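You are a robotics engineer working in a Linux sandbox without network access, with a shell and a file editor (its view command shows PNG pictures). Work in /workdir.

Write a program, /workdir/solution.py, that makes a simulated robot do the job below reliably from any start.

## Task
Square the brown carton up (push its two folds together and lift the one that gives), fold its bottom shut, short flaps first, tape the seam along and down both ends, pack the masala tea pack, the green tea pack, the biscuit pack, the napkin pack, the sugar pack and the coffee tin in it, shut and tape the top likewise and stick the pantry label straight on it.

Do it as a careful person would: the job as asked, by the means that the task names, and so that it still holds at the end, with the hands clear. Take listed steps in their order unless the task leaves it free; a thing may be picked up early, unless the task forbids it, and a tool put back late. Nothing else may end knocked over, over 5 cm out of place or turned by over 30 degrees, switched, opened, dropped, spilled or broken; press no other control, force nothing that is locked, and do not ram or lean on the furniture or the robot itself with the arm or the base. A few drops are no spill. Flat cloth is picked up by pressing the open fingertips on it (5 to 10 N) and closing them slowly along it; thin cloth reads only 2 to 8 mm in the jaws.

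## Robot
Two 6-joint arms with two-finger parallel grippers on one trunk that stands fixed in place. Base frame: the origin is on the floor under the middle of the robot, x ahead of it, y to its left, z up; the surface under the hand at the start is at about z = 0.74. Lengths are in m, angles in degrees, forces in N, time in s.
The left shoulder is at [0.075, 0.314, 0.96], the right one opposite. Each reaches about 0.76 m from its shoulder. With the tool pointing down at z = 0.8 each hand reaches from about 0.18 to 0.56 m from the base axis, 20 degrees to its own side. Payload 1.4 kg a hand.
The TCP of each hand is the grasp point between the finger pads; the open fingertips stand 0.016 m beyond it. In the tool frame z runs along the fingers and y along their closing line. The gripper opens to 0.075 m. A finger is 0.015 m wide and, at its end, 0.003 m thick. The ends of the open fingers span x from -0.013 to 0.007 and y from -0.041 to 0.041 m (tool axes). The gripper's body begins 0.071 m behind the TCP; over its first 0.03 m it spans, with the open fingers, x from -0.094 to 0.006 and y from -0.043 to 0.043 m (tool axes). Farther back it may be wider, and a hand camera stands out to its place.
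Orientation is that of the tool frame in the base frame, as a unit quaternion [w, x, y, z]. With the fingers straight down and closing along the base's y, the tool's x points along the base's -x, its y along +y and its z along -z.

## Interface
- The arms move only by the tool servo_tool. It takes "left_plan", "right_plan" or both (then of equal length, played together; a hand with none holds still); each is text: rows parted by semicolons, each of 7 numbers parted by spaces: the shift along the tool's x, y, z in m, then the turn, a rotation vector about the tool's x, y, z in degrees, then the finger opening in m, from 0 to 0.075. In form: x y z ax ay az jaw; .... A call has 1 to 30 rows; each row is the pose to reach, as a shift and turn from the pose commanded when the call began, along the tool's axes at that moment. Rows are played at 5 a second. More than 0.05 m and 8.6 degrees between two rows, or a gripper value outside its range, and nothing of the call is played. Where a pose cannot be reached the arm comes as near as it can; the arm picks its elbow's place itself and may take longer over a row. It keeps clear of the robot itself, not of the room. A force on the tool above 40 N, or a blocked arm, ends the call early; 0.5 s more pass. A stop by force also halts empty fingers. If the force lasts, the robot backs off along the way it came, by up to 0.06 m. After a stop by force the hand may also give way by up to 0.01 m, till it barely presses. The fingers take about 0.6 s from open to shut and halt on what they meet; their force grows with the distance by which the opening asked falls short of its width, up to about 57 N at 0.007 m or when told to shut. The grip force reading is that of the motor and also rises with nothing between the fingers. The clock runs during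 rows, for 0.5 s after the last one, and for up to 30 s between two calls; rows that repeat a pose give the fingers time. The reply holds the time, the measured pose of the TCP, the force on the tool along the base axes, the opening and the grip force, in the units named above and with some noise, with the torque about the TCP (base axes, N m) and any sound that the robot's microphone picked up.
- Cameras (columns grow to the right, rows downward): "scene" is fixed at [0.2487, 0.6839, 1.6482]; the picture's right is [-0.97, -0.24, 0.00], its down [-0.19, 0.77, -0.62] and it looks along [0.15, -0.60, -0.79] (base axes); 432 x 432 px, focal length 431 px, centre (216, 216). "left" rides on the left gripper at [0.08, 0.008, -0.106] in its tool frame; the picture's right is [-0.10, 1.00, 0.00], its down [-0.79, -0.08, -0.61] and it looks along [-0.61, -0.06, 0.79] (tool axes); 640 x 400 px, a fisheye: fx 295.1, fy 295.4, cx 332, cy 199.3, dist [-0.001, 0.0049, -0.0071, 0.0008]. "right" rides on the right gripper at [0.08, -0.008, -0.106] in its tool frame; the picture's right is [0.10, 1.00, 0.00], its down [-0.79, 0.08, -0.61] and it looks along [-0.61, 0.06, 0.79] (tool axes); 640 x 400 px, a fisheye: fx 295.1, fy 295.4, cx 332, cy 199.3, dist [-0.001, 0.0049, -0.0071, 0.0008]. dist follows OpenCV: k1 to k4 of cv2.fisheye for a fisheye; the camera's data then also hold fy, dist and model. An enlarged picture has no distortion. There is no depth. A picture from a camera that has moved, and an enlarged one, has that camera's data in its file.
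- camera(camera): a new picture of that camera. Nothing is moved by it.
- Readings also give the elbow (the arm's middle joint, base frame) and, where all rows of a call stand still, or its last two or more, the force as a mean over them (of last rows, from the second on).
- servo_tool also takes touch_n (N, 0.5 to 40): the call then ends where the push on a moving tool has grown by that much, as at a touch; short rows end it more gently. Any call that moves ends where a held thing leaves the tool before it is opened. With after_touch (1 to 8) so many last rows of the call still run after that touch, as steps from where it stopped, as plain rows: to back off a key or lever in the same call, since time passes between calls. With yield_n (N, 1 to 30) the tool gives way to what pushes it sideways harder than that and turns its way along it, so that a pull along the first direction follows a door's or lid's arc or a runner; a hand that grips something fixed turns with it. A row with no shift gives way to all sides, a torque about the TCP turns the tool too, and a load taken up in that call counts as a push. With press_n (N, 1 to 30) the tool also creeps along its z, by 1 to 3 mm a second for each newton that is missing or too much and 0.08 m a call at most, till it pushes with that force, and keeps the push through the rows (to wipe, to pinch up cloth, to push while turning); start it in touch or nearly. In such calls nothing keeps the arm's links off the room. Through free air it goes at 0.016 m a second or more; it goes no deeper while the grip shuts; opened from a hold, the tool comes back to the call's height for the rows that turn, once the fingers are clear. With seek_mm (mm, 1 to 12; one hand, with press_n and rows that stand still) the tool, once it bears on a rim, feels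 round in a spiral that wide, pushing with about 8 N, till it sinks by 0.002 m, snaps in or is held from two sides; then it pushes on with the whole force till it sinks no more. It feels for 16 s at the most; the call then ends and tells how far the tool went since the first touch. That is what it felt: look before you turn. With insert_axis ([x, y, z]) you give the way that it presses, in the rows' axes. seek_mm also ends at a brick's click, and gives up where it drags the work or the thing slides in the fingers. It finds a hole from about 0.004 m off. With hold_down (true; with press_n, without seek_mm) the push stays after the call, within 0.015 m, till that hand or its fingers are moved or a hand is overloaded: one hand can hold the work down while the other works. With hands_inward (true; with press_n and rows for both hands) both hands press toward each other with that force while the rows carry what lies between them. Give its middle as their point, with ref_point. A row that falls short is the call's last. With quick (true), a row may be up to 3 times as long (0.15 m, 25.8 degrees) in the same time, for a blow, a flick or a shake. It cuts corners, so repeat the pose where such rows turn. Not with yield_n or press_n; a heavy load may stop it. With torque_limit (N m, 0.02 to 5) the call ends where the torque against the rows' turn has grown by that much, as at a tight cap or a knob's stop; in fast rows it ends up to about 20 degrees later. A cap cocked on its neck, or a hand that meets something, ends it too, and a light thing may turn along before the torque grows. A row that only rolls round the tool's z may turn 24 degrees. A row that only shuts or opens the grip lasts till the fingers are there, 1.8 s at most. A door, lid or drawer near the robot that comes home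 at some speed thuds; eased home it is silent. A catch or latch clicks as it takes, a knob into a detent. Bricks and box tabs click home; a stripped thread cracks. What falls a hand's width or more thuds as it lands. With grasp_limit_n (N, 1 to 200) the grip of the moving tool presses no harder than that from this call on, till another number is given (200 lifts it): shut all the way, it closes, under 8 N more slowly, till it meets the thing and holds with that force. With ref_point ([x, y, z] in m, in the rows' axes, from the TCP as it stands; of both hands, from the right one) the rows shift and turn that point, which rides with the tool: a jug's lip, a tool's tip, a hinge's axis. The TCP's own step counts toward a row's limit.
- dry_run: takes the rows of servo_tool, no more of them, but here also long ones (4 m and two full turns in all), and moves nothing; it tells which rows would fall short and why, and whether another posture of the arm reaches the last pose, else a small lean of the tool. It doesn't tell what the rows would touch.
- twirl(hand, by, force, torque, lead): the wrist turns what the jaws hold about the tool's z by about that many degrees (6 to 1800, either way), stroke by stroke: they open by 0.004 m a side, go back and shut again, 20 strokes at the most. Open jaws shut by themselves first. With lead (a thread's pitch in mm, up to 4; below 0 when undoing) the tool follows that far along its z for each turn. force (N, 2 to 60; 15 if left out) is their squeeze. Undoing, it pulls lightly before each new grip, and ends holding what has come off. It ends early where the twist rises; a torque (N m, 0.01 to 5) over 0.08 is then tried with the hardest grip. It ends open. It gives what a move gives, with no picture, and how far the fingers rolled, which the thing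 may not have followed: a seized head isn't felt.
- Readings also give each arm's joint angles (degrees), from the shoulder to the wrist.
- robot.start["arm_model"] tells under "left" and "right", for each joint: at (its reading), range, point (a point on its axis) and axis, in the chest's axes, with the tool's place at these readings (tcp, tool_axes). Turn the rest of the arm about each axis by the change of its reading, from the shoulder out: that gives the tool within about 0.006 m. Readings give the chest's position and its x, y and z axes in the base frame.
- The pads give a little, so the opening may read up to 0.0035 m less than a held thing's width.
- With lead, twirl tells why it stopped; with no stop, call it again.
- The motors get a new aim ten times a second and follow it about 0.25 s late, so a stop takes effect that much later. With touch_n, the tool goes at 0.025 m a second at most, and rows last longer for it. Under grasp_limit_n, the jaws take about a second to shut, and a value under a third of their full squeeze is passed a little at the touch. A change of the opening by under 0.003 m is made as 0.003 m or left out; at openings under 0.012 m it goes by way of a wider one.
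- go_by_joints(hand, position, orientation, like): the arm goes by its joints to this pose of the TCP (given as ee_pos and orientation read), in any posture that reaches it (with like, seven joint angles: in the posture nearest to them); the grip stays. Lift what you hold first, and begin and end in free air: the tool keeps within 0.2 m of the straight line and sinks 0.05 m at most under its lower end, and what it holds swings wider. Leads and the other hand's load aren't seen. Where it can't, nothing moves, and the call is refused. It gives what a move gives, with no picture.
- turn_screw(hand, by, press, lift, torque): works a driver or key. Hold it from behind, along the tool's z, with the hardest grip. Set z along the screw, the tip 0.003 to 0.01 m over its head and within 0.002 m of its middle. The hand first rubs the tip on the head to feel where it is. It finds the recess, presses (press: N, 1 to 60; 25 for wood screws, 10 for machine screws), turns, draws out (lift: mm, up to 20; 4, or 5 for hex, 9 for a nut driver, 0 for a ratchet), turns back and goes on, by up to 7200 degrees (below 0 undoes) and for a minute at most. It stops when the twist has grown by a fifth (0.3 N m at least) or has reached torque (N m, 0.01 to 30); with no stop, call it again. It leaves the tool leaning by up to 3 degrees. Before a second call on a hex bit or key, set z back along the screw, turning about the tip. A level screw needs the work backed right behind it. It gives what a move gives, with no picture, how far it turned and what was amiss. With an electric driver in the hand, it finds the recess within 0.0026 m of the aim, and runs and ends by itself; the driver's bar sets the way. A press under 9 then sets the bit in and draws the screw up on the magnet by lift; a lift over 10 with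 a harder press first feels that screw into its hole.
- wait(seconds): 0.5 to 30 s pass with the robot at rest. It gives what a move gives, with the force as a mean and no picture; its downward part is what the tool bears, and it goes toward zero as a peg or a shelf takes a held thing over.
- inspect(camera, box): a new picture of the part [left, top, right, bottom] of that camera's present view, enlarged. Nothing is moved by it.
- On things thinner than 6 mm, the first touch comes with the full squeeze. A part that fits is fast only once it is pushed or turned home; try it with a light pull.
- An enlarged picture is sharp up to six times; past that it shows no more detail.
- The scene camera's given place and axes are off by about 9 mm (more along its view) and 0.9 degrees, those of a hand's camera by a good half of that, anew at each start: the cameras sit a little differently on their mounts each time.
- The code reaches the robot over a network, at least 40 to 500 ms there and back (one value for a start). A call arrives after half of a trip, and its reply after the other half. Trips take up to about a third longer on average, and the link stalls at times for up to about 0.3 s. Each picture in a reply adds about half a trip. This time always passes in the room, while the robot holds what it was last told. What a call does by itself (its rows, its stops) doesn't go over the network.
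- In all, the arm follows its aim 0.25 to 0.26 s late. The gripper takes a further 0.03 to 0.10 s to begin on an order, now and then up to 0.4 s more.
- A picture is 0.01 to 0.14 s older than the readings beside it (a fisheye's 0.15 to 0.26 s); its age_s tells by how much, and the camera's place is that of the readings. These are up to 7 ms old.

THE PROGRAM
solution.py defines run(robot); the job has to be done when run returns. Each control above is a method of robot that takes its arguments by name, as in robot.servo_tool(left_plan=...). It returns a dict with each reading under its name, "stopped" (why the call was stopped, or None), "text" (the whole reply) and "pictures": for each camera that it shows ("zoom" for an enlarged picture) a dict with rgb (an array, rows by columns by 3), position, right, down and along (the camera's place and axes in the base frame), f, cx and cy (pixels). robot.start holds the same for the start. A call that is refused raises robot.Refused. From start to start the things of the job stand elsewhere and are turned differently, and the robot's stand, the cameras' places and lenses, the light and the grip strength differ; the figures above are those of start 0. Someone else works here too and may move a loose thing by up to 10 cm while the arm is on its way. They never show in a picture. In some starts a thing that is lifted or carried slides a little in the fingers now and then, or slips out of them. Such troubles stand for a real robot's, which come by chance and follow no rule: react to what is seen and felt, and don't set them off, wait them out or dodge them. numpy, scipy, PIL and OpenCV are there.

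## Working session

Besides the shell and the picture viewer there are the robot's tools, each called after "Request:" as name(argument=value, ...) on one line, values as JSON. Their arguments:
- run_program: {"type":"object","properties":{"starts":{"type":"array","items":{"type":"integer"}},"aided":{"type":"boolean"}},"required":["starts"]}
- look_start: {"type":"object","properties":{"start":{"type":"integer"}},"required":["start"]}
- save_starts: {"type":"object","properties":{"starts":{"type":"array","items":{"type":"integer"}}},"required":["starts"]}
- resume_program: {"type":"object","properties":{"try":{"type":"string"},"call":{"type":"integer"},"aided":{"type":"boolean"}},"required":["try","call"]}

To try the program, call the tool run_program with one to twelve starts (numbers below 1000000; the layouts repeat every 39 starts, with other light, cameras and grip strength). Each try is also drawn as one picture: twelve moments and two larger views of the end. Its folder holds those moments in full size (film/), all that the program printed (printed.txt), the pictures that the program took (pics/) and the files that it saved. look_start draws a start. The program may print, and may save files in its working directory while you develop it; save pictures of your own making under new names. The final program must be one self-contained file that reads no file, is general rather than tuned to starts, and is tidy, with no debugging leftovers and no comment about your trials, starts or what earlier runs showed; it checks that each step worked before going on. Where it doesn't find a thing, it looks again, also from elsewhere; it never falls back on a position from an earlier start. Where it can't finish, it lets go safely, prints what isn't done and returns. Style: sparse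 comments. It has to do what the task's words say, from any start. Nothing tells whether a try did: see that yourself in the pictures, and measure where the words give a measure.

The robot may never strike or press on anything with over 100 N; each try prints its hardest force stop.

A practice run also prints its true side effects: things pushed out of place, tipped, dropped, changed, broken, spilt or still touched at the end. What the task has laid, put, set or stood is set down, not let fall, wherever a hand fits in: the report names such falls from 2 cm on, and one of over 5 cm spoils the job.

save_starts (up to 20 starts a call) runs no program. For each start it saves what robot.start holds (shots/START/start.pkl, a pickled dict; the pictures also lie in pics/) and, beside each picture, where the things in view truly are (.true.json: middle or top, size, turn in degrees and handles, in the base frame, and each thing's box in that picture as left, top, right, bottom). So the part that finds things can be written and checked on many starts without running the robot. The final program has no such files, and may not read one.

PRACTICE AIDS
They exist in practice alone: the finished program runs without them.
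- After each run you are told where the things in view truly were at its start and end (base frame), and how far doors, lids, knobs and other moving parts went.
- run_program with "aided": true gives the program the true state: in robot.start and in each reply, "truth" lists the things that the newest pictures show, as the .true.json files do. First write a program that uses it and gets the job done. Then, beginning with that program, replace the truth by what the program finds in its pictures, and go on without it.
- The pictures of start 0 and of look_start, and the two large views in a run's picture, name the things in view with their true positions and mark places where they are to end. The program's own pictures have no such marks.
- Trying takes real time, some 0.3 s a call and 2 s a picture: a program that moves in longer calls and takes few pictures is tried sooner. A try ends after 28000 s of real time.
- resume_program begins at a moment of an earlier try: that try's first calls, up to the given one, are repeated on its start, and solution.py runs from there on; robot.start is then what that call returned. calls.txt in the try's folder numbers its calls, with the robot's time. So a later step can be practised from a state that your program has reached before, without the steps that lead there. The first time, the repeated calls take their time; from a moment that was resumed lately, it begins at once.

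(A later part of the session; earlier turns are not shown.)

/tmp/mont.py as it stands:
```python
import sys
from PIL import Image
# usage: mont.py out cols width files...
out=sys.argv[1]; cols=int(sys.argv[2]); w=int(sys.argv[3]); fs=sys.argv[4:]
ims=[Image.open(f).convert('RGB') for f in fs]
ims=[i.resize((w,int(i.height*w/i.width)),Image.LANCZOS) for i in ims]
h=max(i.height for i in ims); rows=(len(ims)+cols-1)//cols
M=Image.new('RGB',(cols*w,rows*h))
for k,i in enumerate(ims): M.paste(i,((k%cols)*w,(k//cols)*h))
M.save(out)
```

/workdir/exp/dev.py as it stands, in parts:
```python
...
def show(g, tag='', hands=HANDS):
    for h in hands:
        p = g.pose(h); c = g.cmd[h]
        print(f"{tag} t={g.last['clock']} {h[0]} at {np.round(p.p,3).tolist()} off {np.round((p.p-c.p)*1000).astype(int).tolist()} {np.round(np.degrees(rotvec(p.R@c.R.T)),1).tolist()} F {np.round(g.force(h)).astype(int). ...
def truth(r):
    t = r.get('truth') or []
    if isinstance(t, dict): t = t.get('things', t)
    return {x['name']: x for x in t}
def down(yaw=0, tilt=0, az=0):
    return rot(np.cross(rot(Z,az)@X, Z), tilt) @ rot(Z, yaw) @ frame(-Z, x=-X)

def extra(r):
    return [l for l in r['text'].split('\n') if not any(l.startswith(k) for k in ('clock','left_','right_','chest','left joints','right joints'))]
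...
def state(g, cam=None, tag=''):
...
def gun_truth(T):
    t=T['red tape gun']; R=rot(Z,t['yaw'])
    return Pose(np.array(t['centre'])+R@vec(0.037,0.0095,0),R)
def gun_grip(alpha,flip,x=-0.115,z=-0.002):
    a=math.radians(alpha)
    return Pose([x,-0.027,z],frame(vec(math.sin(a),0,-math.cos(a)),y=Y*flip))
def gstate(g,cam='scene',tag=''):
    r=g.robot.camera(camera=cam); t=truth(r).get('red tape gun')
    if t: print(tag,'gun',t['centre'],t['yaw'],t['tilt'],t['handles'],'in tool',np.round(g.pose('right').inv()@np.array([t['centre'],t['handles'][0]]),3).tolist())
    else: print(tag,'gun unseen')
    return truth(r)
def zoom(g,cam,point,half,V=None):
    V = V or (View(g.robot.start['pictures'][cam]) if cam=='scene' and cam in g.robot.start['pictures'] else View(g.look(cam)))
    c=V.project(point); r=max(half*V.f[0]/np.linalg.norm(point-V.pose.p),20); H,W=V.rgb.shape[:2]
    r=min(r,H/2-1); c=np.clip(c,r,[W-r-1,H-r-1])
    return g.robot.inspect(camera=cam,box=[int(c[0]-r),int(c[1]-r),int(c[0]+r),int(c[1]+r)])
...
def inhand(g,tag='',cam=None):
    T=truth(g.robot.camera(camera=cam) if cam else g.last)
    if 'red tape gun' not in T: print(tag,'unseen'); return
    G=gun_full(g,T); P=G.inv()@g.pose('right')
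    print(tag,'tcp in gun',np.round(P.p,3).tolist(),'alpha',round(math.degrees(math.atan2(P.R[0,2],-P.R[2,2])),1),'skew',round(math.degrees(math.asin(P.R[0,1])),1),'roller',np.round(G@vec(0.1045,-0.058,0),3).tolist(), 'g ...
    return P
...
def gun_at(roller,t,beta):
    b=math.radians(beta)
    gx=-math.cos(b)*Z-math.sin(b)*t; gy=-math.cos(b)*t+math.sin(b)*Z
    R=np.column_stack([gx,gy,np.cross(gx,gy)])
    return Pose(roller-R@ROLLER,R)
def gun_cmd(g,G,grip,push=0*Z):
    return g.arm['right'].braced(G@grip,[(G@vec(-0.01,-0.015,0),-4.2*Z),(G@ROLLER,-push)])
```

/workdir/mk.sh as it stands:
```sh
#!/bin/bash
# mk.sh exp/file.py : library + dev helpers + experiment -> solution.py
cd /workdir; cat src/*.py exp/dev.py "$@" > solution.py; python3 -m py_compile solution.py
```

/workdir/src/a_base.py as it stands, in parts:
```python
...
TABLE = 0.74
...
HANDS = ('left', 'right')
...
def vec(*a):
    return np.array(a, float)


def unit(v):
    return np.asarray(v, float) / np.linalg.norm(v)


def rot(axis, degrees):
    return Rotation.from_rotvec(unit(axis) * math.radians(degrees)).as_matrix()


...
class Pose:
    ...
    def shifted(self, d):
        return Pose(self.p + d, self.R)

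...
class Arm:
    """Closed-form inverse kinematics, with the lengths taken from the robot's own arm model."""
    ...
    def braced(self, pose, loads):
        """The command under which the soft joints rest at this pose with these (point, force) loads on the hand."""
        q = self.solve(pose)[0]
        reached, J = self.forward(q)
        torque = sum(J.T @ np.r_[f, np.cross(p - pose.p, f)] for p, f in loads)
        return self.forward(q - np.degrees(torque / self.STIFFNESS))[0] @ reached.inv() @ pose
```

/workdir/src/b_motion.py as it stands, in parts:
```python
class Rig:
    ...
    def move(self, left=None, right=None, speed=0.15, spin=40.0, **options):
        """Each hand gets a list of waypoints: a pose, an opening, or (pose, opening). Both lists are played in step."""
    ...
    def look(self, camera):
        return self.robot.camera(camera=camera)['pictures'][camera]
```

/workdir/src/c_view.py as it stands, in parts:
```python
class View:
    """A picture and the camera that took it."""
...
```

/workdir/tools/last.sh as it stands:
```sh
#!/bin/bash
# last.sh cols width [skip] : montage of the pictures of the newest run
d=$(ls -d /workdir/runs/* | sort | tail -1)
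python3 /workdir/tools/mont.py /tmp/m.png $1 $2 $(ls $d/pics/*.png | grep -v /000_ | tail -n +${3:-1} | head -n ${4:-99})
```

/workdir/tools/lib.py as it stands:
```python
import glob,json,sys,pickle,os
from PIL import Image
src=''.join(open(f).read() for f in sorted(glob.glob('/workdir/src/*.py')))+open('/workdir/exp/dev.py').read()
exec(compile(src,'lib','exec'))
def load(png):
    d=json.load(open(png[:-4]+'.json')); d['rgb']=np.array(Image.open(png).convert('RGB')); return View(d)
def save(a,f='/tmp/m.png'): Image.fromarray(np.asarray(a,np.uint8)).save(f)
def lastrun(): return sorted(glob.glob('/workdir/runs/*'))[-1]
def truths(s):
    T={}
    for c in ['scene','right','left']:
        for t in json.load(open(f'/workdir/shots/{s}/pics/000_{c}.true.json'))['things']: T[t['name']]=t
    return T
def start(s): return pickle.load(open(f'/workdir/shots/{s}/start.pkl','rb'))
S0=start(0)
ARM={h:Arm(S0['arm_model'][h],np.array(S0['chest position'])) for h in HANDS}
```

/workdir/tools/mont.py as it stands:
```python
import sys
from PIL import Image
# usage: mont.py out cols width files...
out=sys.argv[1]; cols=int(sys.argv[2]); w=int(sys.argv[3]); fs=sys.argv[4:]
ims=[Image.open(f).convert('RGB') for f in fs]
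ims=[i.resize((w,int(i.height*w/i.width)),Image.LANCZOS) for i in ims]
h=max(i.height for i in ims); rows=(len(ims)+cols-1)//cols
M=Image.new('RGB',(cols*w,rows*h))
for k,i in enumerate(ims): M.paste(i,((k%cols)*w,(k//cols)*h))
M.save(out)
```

View /tmp/m.png

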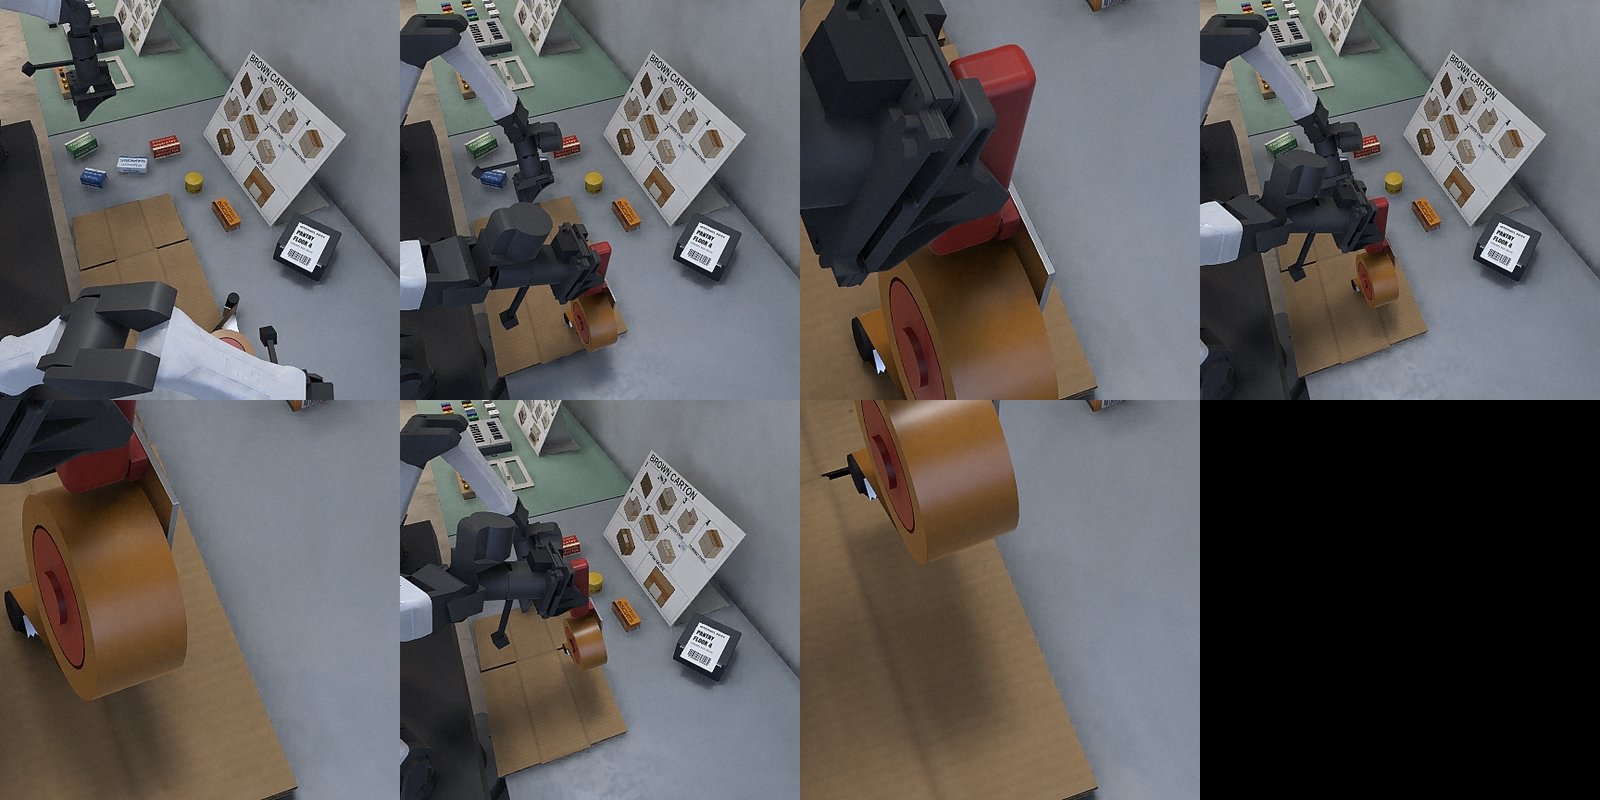

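```bash
cd /workdir; mkdir -p exp/store; tr '\n' ';' < runs/009_start3/calls.txt | cut -c 480-; cat >> exp/dev.py <<'E'
def _key(r): return '/workdir/exp/store/%s_%s_%s.pkl'%(r['clock'],'_'.join(map(str,r['left_ee_pos'])),'_'.join(map(str,r['right_ee_pos'])))
_Rig=Rig
class Rig(_Rig):
    def __init__(self,robot):
        super().__init__(robot)
        self.mem={}
        if robot.start.get('clock') and os.path.exists(_key(robot.start)):
            d=pickle.load(open(_key(robot.start),'rb'))
            self.cmd={h:Pose(*d['cmd'][h]) for h in HANDS}; self.jaw=d['jaw']; self.mem=d['mem']; print('restored')
    def play(self,*a,**k):
        r=super().play(*a,**k)
        try: pickle.dump(dict(cmd={h:(self.cmd[h].p,self.cmd[h].R) for h in HANDS},jaw=self.jaw,mem=self.mem),open(_key(self.last),'wb'))
        except OSError: pass
        return r
E
cat > exp/e4.py <<'E'
def run(robot):
    g = Rig(robot); g.jaw['right']=0; g.jaw['left']=0
    robot.camera(camera='scene')
    show(g,'0',['right'])
    p0=g.cmd['right']
    for d in (vec(0.15,0,0),vec(0,0,0),vec(0,0,0.12),vec(0,0,0)):
        g.move(right=[p0.shifted(d)]*3); show(g,str(d),['right']); inhand(g,'  ')
    robot.wait(seconds=5); g.move(right=[p0]*2); show(g,'w',['right'])
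E
./mk.sh exp/e4.py
```

```text
4.7 s servo_tool;27 57.4 s servo_tool;28 61.5 s servo_tool;29 63.7 s servo_tool;30 65.4 s servo_tool;31 66.9 s servo_tool;32 67.2 s camera;33 67.7 s inspect;34 70.7 s servo_tool;35 71.1 s camera;36 71.6 s inspect;37 74.2 s servo_tool;38 74.6 s camera;39 75.0 s inspect;
```

Request:
resume_program(try="009_start3", call=28, aided=true)

```text
start 3: the program ran to its end; ended at 78 s after 7 calls; force stops 0; side effects: st gun is still touched; picture: runs/010_start3/film.png
truly, at the start (base frame, m): brown carton middle [0.328, -0.017, 0.742], turned -93.0 degrees; masala tea pack middle [0.52, 0.28, 0.76], turned -1.0 degrees; brown carton inside top [0.284, -0.015, 0.828], turned -93.0 degrees; green tea pack middle [0.282, 0.382, 0.76], turned -158.0 degrees; biscuit pack middle [0.581, -0.032, 0.755], turned -87.0 degrees; napkin pack middle [0.407, 0.249, 0.753], turned 154.0 degrees; sugar pack middle [0.286, 0.231, 0.757], turned 143.0 degrees; coffee tin middle [0.544, 0.103, 0.76], turned 125.0 degrees; pantry label middle [0.687, -0.228, 0.815], turned -55.0 degrees; brown carton front bottom flap middle [0.235, -0.013, 0.742], turned to 0.0 degrees (shut 90.0, open 0.0); brown carton left bottom flap middle [0.24, 0.027, 0.749], turned to 0.0 degrees (shut 90.0, open 0.0); brown carton left wall middle [0.33, 0.023, 0.749], turned to 2.0 degrees (shut 90.0, open 0.0); brown carton back bottom flap middle [0.227, -0.183, 0.752], turned to 0.0 degrees (shut 90.0, open 0.0); brown carton back wall middle [0.321, -0.187, 0.752], turned to 178.0 degrees (shut 90.0, open 0.0); brown carton left top flap middle [0.42, 0.019, 0.749], turned to 0.0 degrees (shut 90.0, open 0.0); brown carton front top flap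 middle [0.422, -0.021, 0.742], turned to 0.0 degrees (shut 90.0, open 0.0)
truly, at the end (base frame, m): brown carton middle [0.328, -0.017, 0.742], turned -93.0 degrees; masala tea pack middle [0.52, 0.28, 0.76], turned -1.0 degrees; brown carton inside top [0.284, -0.015, 0.828], turned -93.0 degrees; green tea pack middle [0.282, 0.382, 0.76], turned -158.0 degrees; biscuit pack middle [0.581, -0.032, 0.755], turned -87.0 degrees; napkin pack middle [0.407, 0.249, 0.753], turned 154.0 degrees; sugar pack middle [0.286, 0.231, 0.757], turned 143.0 degrees; coffee tin middle [0.544, 0.103, 0.76], turned 125.0 degrees; pantry label middle [0.687, -0.228, 0.815], turned -55.0 degrees; brown carton left wall middle [0.33, 0.023, 0.749], turned to 2.0 degrees (shut 90.0, open 0.0); red tape gun middle [0.405, -0.303, 0.991], turned 78.0 degrees; brown carton left bottom flap middle [0.24, 0.027, 0.749], turned to 0.0 degrees (shut 90.0, open 0.0); brown carton left top flap middle [0.42, 0.019, 0.749], turned to 0.0 degrees (shut 90.0, open 0.0); brown carton front bottom flap middle [0.235, -0.013, 0.742], turned to -0.0 degrees (shut 90.0, open 0.0); brown carton front top flap middle [0.422, -0.021, 0.742], turned to 0.0 degrees (shut 90.0, open 0.0); brown carton back wall middle [0.32, -0.187, 0.752], turned to 178.0 degrees (shut 90.0, open 0.0)
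truly, parts that move: brown carton front bottom flap turns from 90 (shut) to 0 (open) degrees: 0 at the start, 0 to 0 on the way, -0 at the end; brown carton left bottom flap turns from 90 (shut) to 0 (open) degrees: 0 at the start, 0 to 0 on the way, 0 at the end; brown carton left wall turns from 90 (shut) to 0 (open) degrees: 2 at the start, 2 to 2 on the way, 2 at the end; brown carton back bottom flap turns from 90 (shut) to 0 (open) degrees: 0 at the start, 0 to 0 on the way, 0 at the end; brown carton back wall turns from 90 (shut) to 0 (open) degrees: 178 at the start, 178 to 178 on the way, 178 at the end; brown carton left top flap turns from 90 (shut) to 0 (open) degrees: 0 at the start, 0 to 0 on the way, 0 at the end; brown carton front top flap turns from 90 (shut) to 0 (open) degrees: 0 at the start, 0 to 0 on the way, 0 at the end; brown carton back top flap turns from 90 (shut) to 0 (open) degrees: 0.4 at the start, 0.4 to 0.4 on the way, 0.4 at the end
0 t=61.5 r at [0.409, -0.29, 1.054] off [0, 0, 0] [0.0, 0.0, 0.0] F [3, 0, -1] w 0.0218 q [2, -29, 134, 8, 92, 5] 
[0.15 0.   0.  ] t=64.2 r at [0.556, -0.287, 1.07] off [-3, 3, 16] [0.2, -0.0, 0.3] F [-2, 1, -5] w 0.0218 q [1, 4, 104, 4, 91, 4] 
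   tcp in gun [-0.1, -0.027, -0.003] alpha 23.5 skew -0.8 roller [0.556, -0.247, 0.867] gripF 49.6
[0. 0. 0.] t=66.4 r at [0.409, -0.289, 1.055] off [0, 2, 1] [0.1, -0.3, 0.5] F [2, 0, -3] w 0.0218 q [2, -29, 134, 8, 92, 4] 
   tcp in gun [-0.1, -0.027, -0.003] alpha 23.9 skew -0.7 roller [0.412, -0.248, 0.853] gripF 49.6
[0.   0.   0.12] t=68.4 r at [0.396, -0.289, 1.175] off [-13, 2, 1] [-0.0, -0.5, 0.4] F [-1, 0, -5] w 0.0218 q [2, -26, 104, 34, 92, 4] 
   tcp in gun [-0.099, -0.027, -0.003] alpha 23.6 skew -0.7 roller [0.399, -0.248, 0.973] gripF 50.1
[0. 0. 0.] t=70.5 r at [0.408, -0.289, 1.054] off [-1, 1, 0] [-0.0, 0.3, 0.3] F [0, 0, -4] w 0.0218 q [2, -29, 133, 9, 92, 4] 
   tcp in gun [-0.1, -0.026, -0.003] alpha 23.9 skew -1.2 roller [0.409, -0.249, 0.851] gripF 50.3
w t=77.7 r at [0.408, -0.289, 1.054] off [-1, 1, 0] [-0.0, 0.4, 0.3] F [1, 0, -3] w 0.0218 q [2, -29, 133, 9, 92, 4]
```

```bash
cd /workdir; python3 - <<'E'
s=open('exp/dev.py').read()
s=s.replace("""        except OSError: pass
        return r""","""        except OSError: pass
        with open('log.pkl','ab') as f: pickle.dump((dict((h,(self.cmd[h].p,self.cmd[h].R)) for h in HANDS),{k:v for k,v in self.last.items() if k!='pictures'},k),f)
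        return r""")
s+='''
def take_gun(g,G,yaw=62,alpha=25):
    P = G@gun_grip(0,1,z=-0.009)
    g.move(right=[(P.shifted(0.08*Z),0.06),P,P,0.0,0.0,0.0])
    G2 = Pose(G.p+vec(-0.03,0,0),rot(Z,yaw))
    P2 = G2@gun_grip(0,1,z=-0.009)
    g.move(right=[P.shifted(0.03*Z),P2.shifted(0.03*Z),P2,0.06,0.06,P2.shifted(0.08*Z)],speed=0.08)
    up=P2.shifted(0.08*Z)
    G2=gun_truth(gstate(g,'right'))
    Q=G2@gun_grip(alpha,-1,x=-0.095,z=-0.011)
    g.move(right=[Pose(up.p,rot(Z,-90)@up.R),Q.shifted(0.06*Z),Q,Q])
    g.move(right=[0.0,0.0,0.0]); inhand(g,'  grip','right')
    g.move(right=[Q.shifted(0.15*Z)]*2,speed=0.08)
    return inhand(g,'  lift')
'''
open('exp/dev.py','w').write(s)
E
cat > exp/e4.py <<'E'
def run(robot):
    g = Rig(robot)
    g.move(left=Pose([0.3,0.3,0.95],down()))
    G = Pose(vec(0.445,-0.387,0.769)+rot(Z,13)@vec(0.037,0.0095,0),rot(Z,13))
    grip=take_gun(g,G)
    t=rot(Z,90)@X
    def go(y,z,b,push=0*Z,speed=0.08,tag='',**kw):
        G=gun_at(vec(0.40,y,z),t,b); c=gun_cmd(g,G,grip,push)
        g.move(right=c,speed=speed,**kw); show(g,tag,['right']); inhand(g,'   '); print('   ',extra(g.last))
    L=Pose([0.40,0.06,0.765],down(-90,30,-90))
    go(-0.26,0.82,0,left=[(L.shifted(0.05*Z),0.075)],speed=0.15)
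    g.move(left=L.shifted(-0.025*Z),speed=0.05)
    def see():
        V=View(g.look('left')); zoom(g,'left',vec(0.40,-0.2,0.79),0.11,V)
    go(-0.26,0.768,0,tag='touch')
    go(-0.26,0.768,0,-10*Z,tag='press')
    go(-0.16,0.768,0,-10*Z,tag='roll',speed=0.05)
    zoom(g,'scene',vec(0.41,-0.22,0.77),0.12)
    go(-0.14,0.80,0,tag='lift',speed=0.05)
    zoom(g,'scene',vec(0.41,-0.22,0.77),0.12); see()
E
./mk.sh exp/e4.py
```

```text
(no output)
```

Request:
run_program(starts=[3], aided=true)

```text
start 3: the program ran to its end; ended at 43 s after 18 calls; force stops 0; side effects: st carton left is still touched; st carton left top is still touched; st gun is still touched; picture: runs/011_start3/film.png
truly, at the start (base frame, m): brown carton middle [0.328, -0.017, 0.742], turned -93.0 degrees; masala tea pack middle [0.52, 0.28, 0.76], turned -1.0 degrees; brown carton inside top [0.284, -0.015, 0.828], turned -93.0 degrees; green tea pack middle [0.282, 0.382, 0.76], turned -158.0 degrees; biscuit pack middle [0.581, -0.032, 0.755], turned -87.0 degrees; napkin pack middle [0.407, 0.249, 0.753], turned 154.0 degrees; sugar pack middle [0.286, 0.231, 0.757], turned 143.0 degrees; coffee tin middle [0.544, 0.103, 0.76], turned 125.0 degrees; pantry label middle [0.687, -0.228, 0.815], turned -55.0 degrees; brown carton front bottom flap middle [0.235, -0.013, 0.742], turned to 0.0 degrees (shut 90.0, open 0.0); brown carton left bottom flap middle [0.24, 0.027, 0.749], turned to 0.0 degrees (shut 90.0, open 0.0); brown carton left wall middle [0.33, 0.023, 0.749], turned to 2.0 degrees (shut 90.0, open 0.0); brown carton back bottom flap middle [0.227, -0.183, 0.752], turned to 0.0 degrees (shut 90.0, open 0.0); brown carton back wall middle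 [0.321, -0.187, 0.752], turned to 178.0 degrees (shut 90.0, open 0.0); brown carton left top flap middle [0.42, 0.019, 0.749], turned to 0.0 degrees (shut 90.0, open 0.0); brown carton front top flap middle [0.422, -0.021, 0.742], turned to 0.0 degrees (shut 90.0, open 0.0)
truly, at the end (base frame, m): brown carton middle [0.332, -0.019, 0.742], turned -93.0 degrees; masala tea pack middle [0.52, 0.28, 0.76], turned -1.0 degrees; green tea pack middle [0.282, 0.382, 0.76], turned -158.0 degrees; biscuit pack middle [0.581, -0.032, 0.755], turned -87.0 degrees; napkin pack middle [0.407, 0.249, 0.753], turned 154.0 degrees; coffee tin middle [0.544, 0.103, 0.76], turned 125.0 degrees; pantry label middle [0.687, -0.228, 0.815], turned -55.0 degrees; brown carton left top flap middle [0.423, 0.017, 0.748], turned to 0.3 degrees (shut 90.0, open 0.0); brown carton left wall middle [0.334, 0.022, 0.749], turned to 2.0 degrees (shut 90.0, open 0.0); red tape gun middle [0.397, -0.189, 0.934], turned 9.0 degrees; brown carton front top flap middle [0.425, -0.023, 0.742], turned to 0.0 degrees (shut 90.0, open 0.0); brown carton left bottom flap middle [0.244, 0.026, 0.749], turned to 0.0 degrees (shut 90.0, open 0.0); brown carton front bottom flap middle [0.238, -0.014, 0.742], turned to 0.0 degrees (shut 90.0, open 0.0); brown carton back top flap middle [0.417, -0.193, 0.751], turned to 0.4 degrees (shut 90.0, open 0.0); brown carton back wall middle [0.323, -0.188, 0.752], turned to 178.0 degrees (shut 90.0, open 0.0); brown carton right top flap middle [0.411, -0.233, 0.745], turned to -0.0 degrees (shut 90.0, open 0.0)
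truly, parts that move: brown carton front bottom flap turns from 90 (shut) to 0 (open) degrees: 0 at the start, 0 to 0 on the way, 0 at the end; brown carton left bottom flap turns from 90 (shut) to 0 (open) degrees: 0 at the start, 0 to 0 on the way, 0 at the end; brown carton left wall turns from 90 (shut) to 0 (open) degrees: 2 at the start, 2 to 2 on the way, 2 at the end; brown carton back bottom flap turns from 90 (shut) to 0 (open) degrees: 0 at the start, 0 to 0 on the way, 0 at the end; brown carton back wall turns from 90 (shut) to 0 (open) degrees: 178 at the start, 178 to 178 on the way, 178 at the end; brown carton left top flap turns from 90 (shut) to 0 (open) degrees: 0 at the start, 0 to 0.3 on the way, 0.3 at the end; brown carton front top flap turns from 90 (shut) to 0 (open) degrees: 0 at the start, 0 to 0 on the way, 0 at the end; brown carton right top flap turns from 90 (shut) to 0 (open) degrees: -0 at the start, -0 to -0 on the way, -0 at the end
 gun [0.44, -0.407, 0.769] 64.0 0 [[0.414, -0.498, 0.769]] in tool [[-0.078, 0.014, 0.066], [0.015, -0.005, 0.066]]
  grip tcp in gun [-0.095, -0.027, -0.012] alpha 25.6 skew -1.0 roller [0.543, -0.299, 0.767] gripF 49.7
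  lift tcp in gun [-0.093, -0.027, -0.01] alpha 25.9 skew -0.9 roller [0.537, -0.306, 0.883] gripF 49.9
 t=29.0 r at [0.411, -0.292, 1.018] off [-12, -1, -32] [0.5, 6.9, -0.7] F [3, 0, -3] w 0.0218 q [2, -26, 137, 5, 92, 2] 
    tcp in gun [-0.096, -0.029, -0.013] alpha 29.3 skew -1.0 roller [0.41, -0.262, 0.818] gripF 50.1
    []
touch t=33.1 r at [0.409, -0.292, 0.967] off [-15, -2, -31] [0.4, 6.8, -0.4] F [0, 0, 0] w 0.0218 q [2, -23, 148, -9, 91, 2] 
    tcp in gun [-0.095, -0.026, -0.013] alpha 29.2 skew -0.9 roller [0.407, -0.26, 0.767] gripF 50.0
    []
press t=35.1 r at [0.408, -0.292, 0.964] off [24, 4, 38] [2.6, -8.5, -0.3] F [0, -1, 6] w 0.0218 q [2, -23, 148, -9, 91, 2] 
    tcp in gun [-0.093, -0.027, -0.013] alpha 29.9 skew -0.8 roller [0.406, -0.26, 0.766] gripF 49.8
    []
roll t=38.0 r at [0.409, -0.198, 0.965] off [24, 6, 40] [4.5, -9.0, -1.5] F [-1, -2, 6] w 0.0218 q [26, -16, 144, -9, 114, 12] 
    tcp in gun [-0.094, -0.027, -0.012] alpha 29.7 skew 0.4 roller [0.41, -0.168, 0.767] gripF 50.3
    []
lift t=41.7 r at [0.408, -0.173, 0.995] off [-13, -6, -32] [-2.5, 5.8, 0.5] F [1, 1, -4] w 0.0218 q [30, -17, 136, 0, 116, 15] 
    tcp in gun [-0.097, -0.026, -0.013] alpha 28.7 skew -0.5 roller [0.403, -0.139, 0.793] gripF 50.0
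    []
```

```bash
cd /workdir; tools/last.sh 4 400 2
```

```text
(no output)
```

View /tmp/m.png

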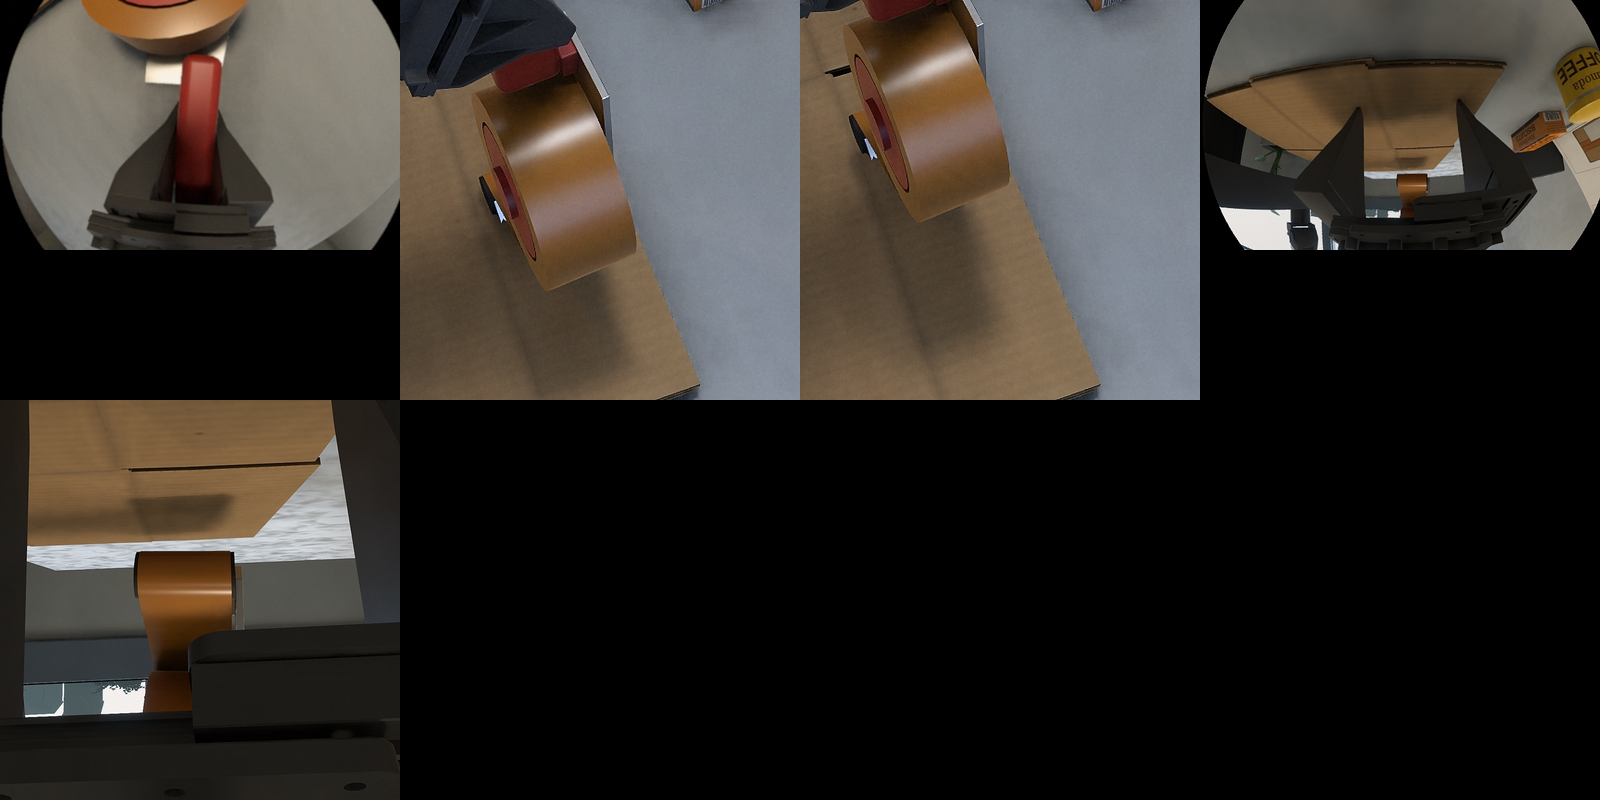

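```bash
cd /workdir; tr '\n' ';' < runs/011_start3/calls.txt; cat > exp/e4.py <<'E'
def run(robot):
    g = Rig(robot)
    robot.camera(camera='left')
    grip=inhand(g,'  ')
    t=rot(Z,90)@X
    def go(y,z,b,push=0*Z,speed=0.08,tag='',**kw):
        G=gun_at(vec(0.40,y,z),t,b); c=gun_cmd(g,G,grip,push)
        g.move(right=c,speed=speed,**kw)
        if tag: show(g,tag,['right']); inhand(g,'   ')
    def see():
        V=View(g.look('left')); zoom(g,'left',vec(0.40,-0.22,0.77),0.11,V)
    for b in (-36,30,60):
        go(-0.28,0.80,b)
        go(-0.28,0.768,b)
        go(-0.28,0.768,b,-12*Z); robot.wait(seconds=1)
        go(-0.22,0.768,b,-12*Z,tag='roll',speed=0.03)
        go(-0.22,0.768,b)
        go(-0.20,0.80,b,speed=0.05)
        zoom(g,'scene',vec(0.41,-0.24,0.77),0.12); see()
E
./mk.sh exp/e4.py
```

```text
1 1.9 s servo_tool;2 7.8 s servo_tool;3 12.4 s servo_tool;4 12.7 s camera;5 19.1 s servo_tool;6 20.9 s servo_tool;7 21.3 s camera;8 24.5 s servo_tool;9 29.0 s servo_tool;10 31.5 s servo_tool;11 33.1 s servo_tool;12 35.1 s servo_tool;13 38.0 s servo_tool;14 38.4 s inspect;15 41.7 s servo_tool;16 42.1 s inspect;17 42.6 s camera;18 43.2 s inspect;
```

Request:
resume_program(try="011_start3", call=15, aided=true)

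```text
start 3: the program ran to its end; ended at 89 s after 34 calls; force stops 0; side effects: st carton left is still touched; st carton left top is still touched; picture: runs/012_start3/film.png
truly, at the start (base frame, m): brown carton middle [0.328, -0.017, 0.742], turned -93.0 degrees; masala tea pack middle [0.52, 0.28, 0.76], turned -1.0 degrees; brown carton inside top [0.284, -0.015, 0.828], turned -93.0 degrees; green tea pack middle [0.282, 0.382, 0.76], turned -158.0 degrees; biscuit pack middle [0.581, -0.032, 0.755], turned -87.0 degrees; napkin pack middle [0.407, 0.249, 0.753], turned 154.0 degrees; sugar pack middle [0.286, 0.231, 0.757], turned 143.0 degrees; coffee tin middle [0.544, 0.103, 0.76], turned 125.0 degrees; pantry label middle [0.687, -0.228, 0.815], turned -55.0 degrees; brown carton front bottom flap middle [0.235, -0.013, 0.742], turned to 0.0 degrees (shut 90.0, open 0.0); brown carton left bottom flap middle [0.24, 0.027, 0.749], turned to 0.0 degrees (shut 90.0, open 0.0); brown carton left wall middle [0.33, 0.023, 0.749], turned to 2.0 degrees (shut 90.0, open 0.0); brown carton back bottom flap middle [0.227, -0.183, 0.752], turned to 0.0 degrees (shut 90.0, open 0.0); brown carton back wall middle [0.321, -0.187, 0.752], turned to 178.0 degrees (shut 90.0, open 0.0); brown carton left top flap middle [0.42, 0.019, 0.749], turned to 0.0 degrees (shut 90.0, open 0.0); brown carton front top flap middle [0.422, -0.021, 0.742], turned to 0.0 degrees (shut 90.0, open 0.0)
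truly, at the end (base frame, m): brown carton middle [0.332, -0.019, 0.742], turned -93.0 degrees; masala tea pack middle [0.52, 0.28, 0.76], turned -1.0 degrees; brown carton inside top [0.288, -0.016, 0.829], turned -93.0 degrees; green tea pack middle [0.282, 0.382, 0.76], turned -158.0 degrees; biscuit pack middle [0.581, -0.032, 0.755], turned -87.0 degrees; sugar pack middle [0.286, 0.231, 0.757], turned 143.0 degrees; coffee tin middle [0.544, 0.103, 0.76], turned 125.0 degrees; pantry label middle [0.687, -0.228, 0.815], turned -55.0 degrees; brown carton left top flap middle [0.424, 0.016, 0.748], turned to 0.3 degrees (shut 90.0, open 0.0); brown carton left wall middle [0.334, 0.021, 0.749], turned to 2.0 degrees (shut 90.0, open 0.0); brown carton front top flap middle [0.426, -0.024, 0.742], turned to -0.0 degrees (shut 90.0, open 0.0); brown carton left bottom flap middle [0.244, 0.026, 0.749], turned to 0.0 degrees (shut 90.0, open 0.0); red tape gun middle [0.419, -0.221, 0.799], turned 97.0 degrees; brown carton front bottom flap middle [0.238, -0.014, 0.742], turned to 0.0 degrees (shut 90.0, open 0.0); brown carton back top flap middle [0.417, -0.193, 0.751], turned to 0.4 degrees (shut 90.0, open 0.0); brown carton back wall middle [0.323, -0.188, 0.752], turned to 178.0 degrees (shut 90.0, open 0.0)
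truly, parts that move: brown carton front bottom flap turns from 90 (shut) to 0 (open) degrees: 0 at the start, 0 to 0 on the way, 0 at the end; brown carton left bottom flap turns from 90 (shut) to 0 (open) degrees: 0 at the start, 0 to 0 on the way, 0 at the end; brown carton left wall turns from 90 (shut) to 0 (open) degrees: 2 at the start, 2 to 2 on the way, 2 at the end; brown carton back bottom flap turns from 90 (shut) to 0 (open) degrees: 0 at the start, 0 to 0 on the way, 0 at the end; brown carton back wall turns from 90 (shut) to 0 (open) degrees: 178 at the start, 178 to 178 on the way, 178 at the end; brown carton left top flap turns from 90 (shut) to 0 (open) degrees: 0 at the start, 0 to 0.3 on the way, 0.3 at the end; brown carton front top flap turns from 90 (shut) to 0 (open) degrees: 0 at the start, 0 to 0 on the way, -0 at the end; brown carton right top flap turns from 90 (shut) to 0 (open) degrees: -0 at the start, -0.1 to -0 on the way, -0.1 at the end
   tcp in gun [-0.097, -0.026, -0.013] alpha 28.7 skew -0.5 roller [0.403, -0.139, 0.793] gripF 50.0
roll t=54.1 r at [0.432, -0.374, 0.908] off [24, 10, 22] [2.4, -5.7, -0.5] F [2, -2, -1] w 0.0218 q [-28, 3, 148, -34, 53, 15] 
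    tcp in gun [-0.18, 0.095, -0.064] alpha -179.2 skew 63.0 roller [0.372, -0.083, 0.766] gripF 0.0
roll t=70.3 r at [0.423, -0.132, 0.961] off [20, 8, 33] [2.4, -5.6, -0.7] F [1, 0, 2] w 0.0218 q [42, 3, 127, -1, 136, 3] 
    tcp in gun [0.111, -0.115, -0.034] alpha -29.8 skew 40.3 roller [0.396, -0.115, 0.902] gripF 0.1
roll t=85.0 r at [0.448, -0.044, 0.907] off [0, 0, 0] [0.0, 0.0, 0.0] F [0, -1, 0] w 0.0218 q [52, 31, 111, -16, 154, -8] right hand out of reach, approached as far as the arm can: row 7 (row 7: the arm would meet the other arm; short by 0.005 m and 0.0 degrees)
    tcp in gun [0.163, -0.026, -0.06] alpha -29.7 skew 24.0 roller [0.394, -0.116, 0.902] gripF 0.0
```

```bash
cd /workdir; python3 tools/mont.py /tmp/m.png 6 300 $(ls $(ls -d runs/* | tail -1)/pics/*zoom.png | tail -6)
```

```text
(no output)
```

View /tmp/m.png

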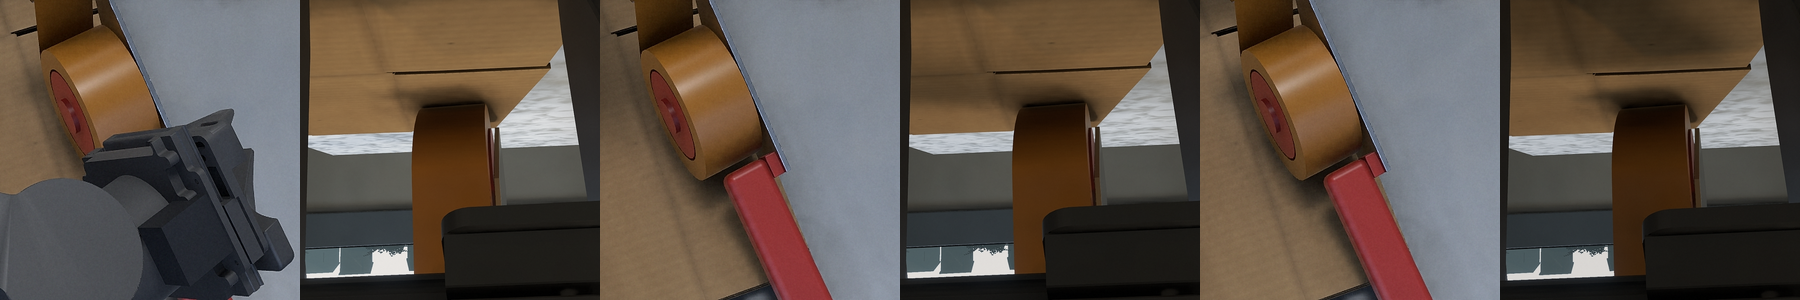

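```bash
cd /workdir; rm -rf exp/store; python3 - <<'E'
s=open('exp/dev.py').read()
i=s.index("def _key(r)"); j=s.index("def take_gun")
s=s[:i]+'''import glob
def readlog(f):
    out=[]
    with open(f,'rb') as h:
        while True:
            try: out.append(pickle.load(h))
            except EOFError: return out
def _plain(v):
    if isinstance(v,Pose): return ('POSE',v.p,v.R)
    if isinstance(v,dict): return {k:_plain(x) for k,x in v.items()}
    return v
def _rich(v):
    if isinstance(v,tuple) and len(v)==3 and isinstance(v[0],str) and v[0]=='POSE': return Pose(v[1],v[2])
    if isinstance(v,dict): return {k:_rich(x) for k,x in v.items()}
    return v
_Rig=Rig
class Rig(_Rig):
    def __init__(self,robot):
        super().__init__(robot)
        self.mem={}
        s=robot.start
        if s.get('clock'):
            for f in sorted(glob.glob('/workdir/runs/*/log.pkl'),reverse=True):
                hit=[e for e in readlog(f) if abs(e[1]['clock']-s['clock'])<0.15 and np.allclose(e[1]['right_ee_pos']+e[1]['left_ee_pos'],s['right_ee_pos']+s['left_ee_pos'],atol=0.002)]
                if hit:
                    e=hit[0]; self.cmd={h:Pose(*e[0][h]) for h in HANDS}
                    self.jaw=e[3] if len(e)>3 else {h:(0 if s[h+'_grasp_force']>10 else s[h+'_gripper_width']) for h in HANDS}
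                    self.mem=_rich(e[4]) if len(e)>4 else {}
                    break
            else: raise RuntimeError('no state to resume from')
    def play(self,*a,**k):
        r=super().play(*a,**k)
        with open('log.pkl','ab') as f: pickle.dump((dict((h,(self.cmd[h].p,self.cmd[h].R)) for h in HANDS),{k:v for k,v in self.last.items() if k!='pictures'},k,self.jaw,_plain(self.mem)),f)
        return r

'''+s[j:]
open('exp/dev.py','w').write(s)
E
sed -i 's/for b in (-36,30,60)/for b in (-36,30,55)/; s/go(-0.28/go(-0.29/; s/go(-0.22/go(-0.24/; s/go(-0.20/go(-0.23/' exp/e4.py; ./mk.sh exp/e4.py
```

```text
(no output)
```

Request:
resume_program(try="011_start3", call=15, aided=true)

```text
start 3: the program ran to its end; ended at 91 s after 34 calls; force stops 0; side effects: st carton left is still touched; st carton left top is still touched; st gun is still touched; picture: runs/013_start3/film.png
truly, at the start (base frame, m): brown carton middle [0.328, -0.017, 0.742], turned -93.0 degrees; masala tea pack middle [0.52, 0.28, 0.76], turned -1.0 degrees; brown carton inside top [0.284, -0.015, 0.828], turned -93.0 degrees; green tea pack middle [0.282, 0.382, 0.76], turned -158.0 degrees; biscuit pack middle [0.581, -0.032, 0.755], turned -87.0 degrees; napkin pack middle [0.407, 0.249, 0.753], turned 154.0 degrees; sugar pack middle [0.286, 0.231, 0.757], turned 143.0 degrees; coffee tin middle [0.544, 0.103, 0.76], turned 125.0 degrees; pantry label middle [0.687, -0.228, 0.815], turned -55.0 degrees; brown carton front bottom flap middle [0.235, -0.013, 0.742], turned to 0.0 degrees (shut 90.0, open 0.0); brown carton left bottom flap middle [0.24, 0.027, 0.749], turned to 0.0 degrees (shut 90.0, open 0.0); brown carton left wall middle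 [0.33, 0.023, 0.749], turned to 2.0 degrees (shut 90.0, open 0.0); brown carton back bottom flap middle [0.227, -0.183, 0.752], turned to 0.0 degrees (shut 90.0, open 0.0); brown carton back wall middle [0.321, -0.187, 0.752], turned to 178.0 degrees (shut 90.0, open 0.0); brown carton left top flap middle [0.42, 0.019, 0.749], turned to 0.0 degrees (shut 90.0, open 0.0); brown carton front top flap middle [0.422, -0.021, 0.742], turned to 0.0 degrees (shut 90.0, open 0.0)
truly, at the end (base frame, m): brown carton middle [0.333, -0.019, 0.742], turned -93.0 degrees; masala tea pack middle [0.52, 0.28, 0.76], turned -1.0 degrees; brown carton inside top [0.288, -0.017, 0.829], turned -93.0 degrees; biscuit pack middle [0.581, -0.032, 0.755], turned -87.0 degrees; napkin pack middle [0.407, 0.249, 0.753], turned 154.0 degrees; sugar pack middle [0.286, 0.231, 0.757], turned 143.0 degrees; coffee tin middle [0.544, 0.103, 0.76], turned 125.0 degrees; pantry label middle [0.687, -0.228, 0.815], turned -55.0 degrees; brown carton left top flap middle [0.425, 0.016, 0.748], turned to 0.3 degrees (shut 90.0, open 0.0); brown carton left wall middle [0.335, 0.021, 0.749], turned to 2.0 degrees (shut 90.0, open 0.0); red tape gun middle [0.4, -0.147, 0.915], turned -91.0 degrees; brown carton front top flap middle [0.427, -0.024, 0.742], turned to 0.0 degrees (shut 90.0, open 0.0); brown carton left bottom flap middle [0.245, 0.025, 0.749], turned to 0.0 degrees (shut 90.0, open 0.0); brown carton front bottom flap middle [0.239, -0.014, 0.742], turned to 0.0 degrees (shut 90.0, open 0.0); brown carton back top flap middle [0.417, -0.194, 0.751], turned to 0.4 degrees (shut 90.0, open 0.0); brown carton back wall middle [0.324, -0.189, 0.752], turned to 178.0 degrees (shut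 90.0, open 0.0)
truly, parts that move: brown carton front bottom flap turns from 90 (shut) to 0 (open) degrees: 0 at the start, 0 to 0 on the way, 0 at the end; brown carton left bottom flap turns from 90 (shut) to 0 (open) degrees: 0 at the start, 0 to 0 on the way, 0 at the end; brown carton left wall turns from 90 (shut) to 0 (open) degrees: 2 at the start, 2 to 2 on the way, 2 at the end; brown carton back bottom flap turns from 90 (shut) to 0 (open) degrees: 0 at the start, 0 to 0 on the way, 0 at the end; brown carton back wall turns from 90 (shut) to 0 (open) degrees: 178 at the start, 178 to 178 on the way, 178 at the end; brown carton left top flap turns from 90 (shut) to 0 (open) degrees: 0 at the start, 0 to 0.3 on the way, 0.3 at the end; brown carton front top flap turns from 90 (shut) to 0 (open) degrees: 0 at the start, 0 to 0 on the way, 0 at the end; brown carton back top flap turns from 90 (shut) to 0 (open) degrees: 0.4 at the start, 0.4 to 0.4 on the way, 0.4 at the end
   tcp in gun [-0.097, -0.026, -0.013] alpha 28.7 skew -0.5 roller [0.403, -0.139, 0.793] gripF 50.0
roll t=54.3 r at [0.415, -0.392, 0.91] off [6, 13, 22] [8.3, -2.0, 0.8] F [1, -2, 7] w 0.0218 q [-34, 3, 144, -23, 45, 12] 
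    tcp in gun [-0.094, -0.024, -0.015] alpha 29.5 skew -0.2 roller [0.405, -0.252, 0.765] gripF 50.1
roll t=70.3 r at [0.41, -0.175, 0.953] off [8, -15, 25] [-4.7, -4.1, -1.9] F [0, -3, 7] w 0.0218 q [40, -1, 133, -2, 138, -3] 
    tcp in gun [-0.098, -0.03, -0.012] alpha 28.6 skew -0.4 roller [0.392, -0.257, 0.766] gripF 50.2
roll t=85.5 r at [0.414, -0.096, 0.906] off [-5, -34, 24] [-14.8, -0.1, -2.7] F [0, -4, 7] w 0.0218 q [53, 27, 117, -2, 159, -8] 
    tcp in gun [-0.101, -0.03, -0.011] alpha 27.7 skew -0.8 roller [0.397, -0.249, 0.765] gripF 50.4
```

```bash
cd /workdir; python3 tools/mont.py /tmp/m.png 6 300 $(ls $(ls -d runs/* | tail -1)/pics/*zoom.png | tail -6)
```

```text
(no output)
```

View /tmp/m.png

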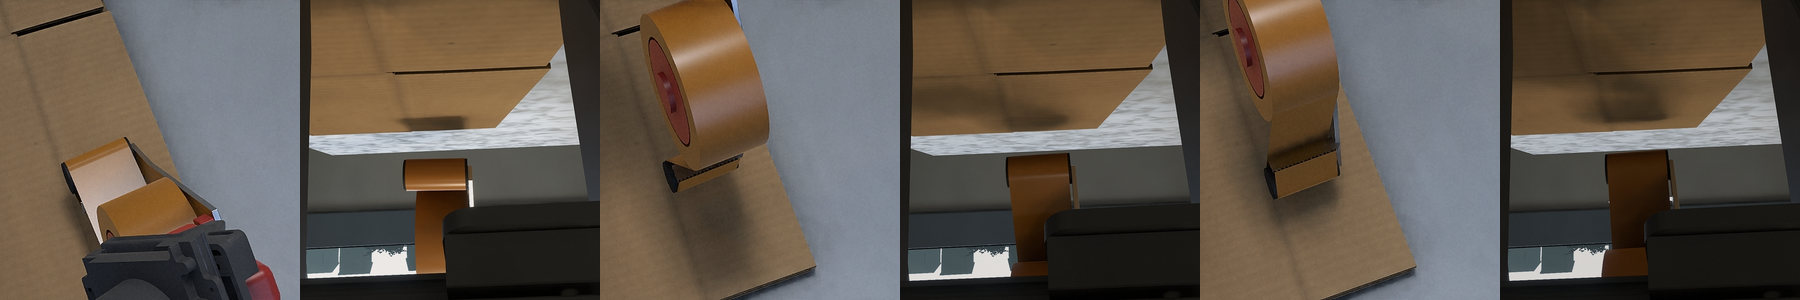

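```bash
cd /workdir
cat > exp/e2.py <<'E'
def run(robot):
    g = Rig(robot)
    T = truth(robot.start)
    c = T['brown carton']
    C = Pose([*c['centre'][:2], TABLE], rot(Z, c['yaw']+90))
    def tip(y,z,tilt,side=0.0):
        R = C.R @ rot(X, tilt) @ down()
        return Pose(C @ vec(0,y,z) - 0.016*R[:,2] + side*R[:,1], R)
    W=0.05
    g.move(left=(tip(0.14,0.10,-25),0), right=(tip(-0.31,0.10,30,W/2),W))
    g.move(left=tip(0.14,0.001,-25), right=tip(-0.31,0.001,30,W/2), speed=0.08)
    g.move(left=tip(0.122,0.001,-25), right=tip(-0.285,0.001,40,W/2), speed=0.03)
    show(g,'push'); state(g,'scene')
    g.move(left=tip(0.115,0.001,-25), right=tip(-0.280,0.025,45,W/2), speed=0.03)
    show(g,'lift'); state(g)
    for k in (1,2,3,4):
        g.move(left=tip(0.115-0.012*k,0.001,-25-2*k), right=tip(-0.280+0.012*k,0.03,45+2*k,W/2), speed=0.03)
        show(g,'sq'); T=state(g)
        if T['brown carton left wall']['now']>8: break
    def fork(a,dy,F):
        ca,sa = math.cos(math.radians(a)), math.sin(math.radians(a))
        fold=vec(0,-0.125+dy-0.17*ca,0.17*sa)
        tau=min(50,90-a/2); R=C.R @ rot(X, tau) @ down()
        depth=min(0.035,W/2/math.tan(math.radians(a/2)))
        P=Pose(C@fold+(depth-0.016)*R[:,2],R)
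        d=unit(C.R@vec(0,0.125+dy-fold[1],-fold[2]))
        if a>95: d=unit(d-0.7*Z)
        return g.arm['right'].braced(P,[(C@fold,-F*d)])
    for a in (30,55,80,95):
        g.move(left=tip(0.122-0.05-0.01,0.001,-25-min(a,80)/3), right=fork(a,-0.05,4), speed=0.08)
        show(g,str(a)); state(g)
    state(g,'scene')
    g.move(left=tip(0.22,0.1,-25), right=fork(95,-0.05,6))
    for a in (110,130,150):
        g.move(right=fork(a,-0.05,6), speed=0.08)
        show(g,str(a),['right']); state(g)
    state(g,'scene')
    g.move(right=[fork(a,-0.05,1) for a in (130,110,90)], speed=0.08); state(g)
    g.move(right=g.cmd['right'].shifted(vec(0,-0.06,0.05)), speed=0.08)
    state(g,'scene')
    robot.wait(seconds=10)
    state(g,'scene')
E
./mk.sh exp/e2.py; cat > tools/out.sh <<'E'
#!/bin/bash
d=$(ls -d /workdir/runs/* | sort | tail -1); cut -c1-${1:-170} $d/printed.txt
E
chmod +x tools/out.sh
```

```text
(no output)
```

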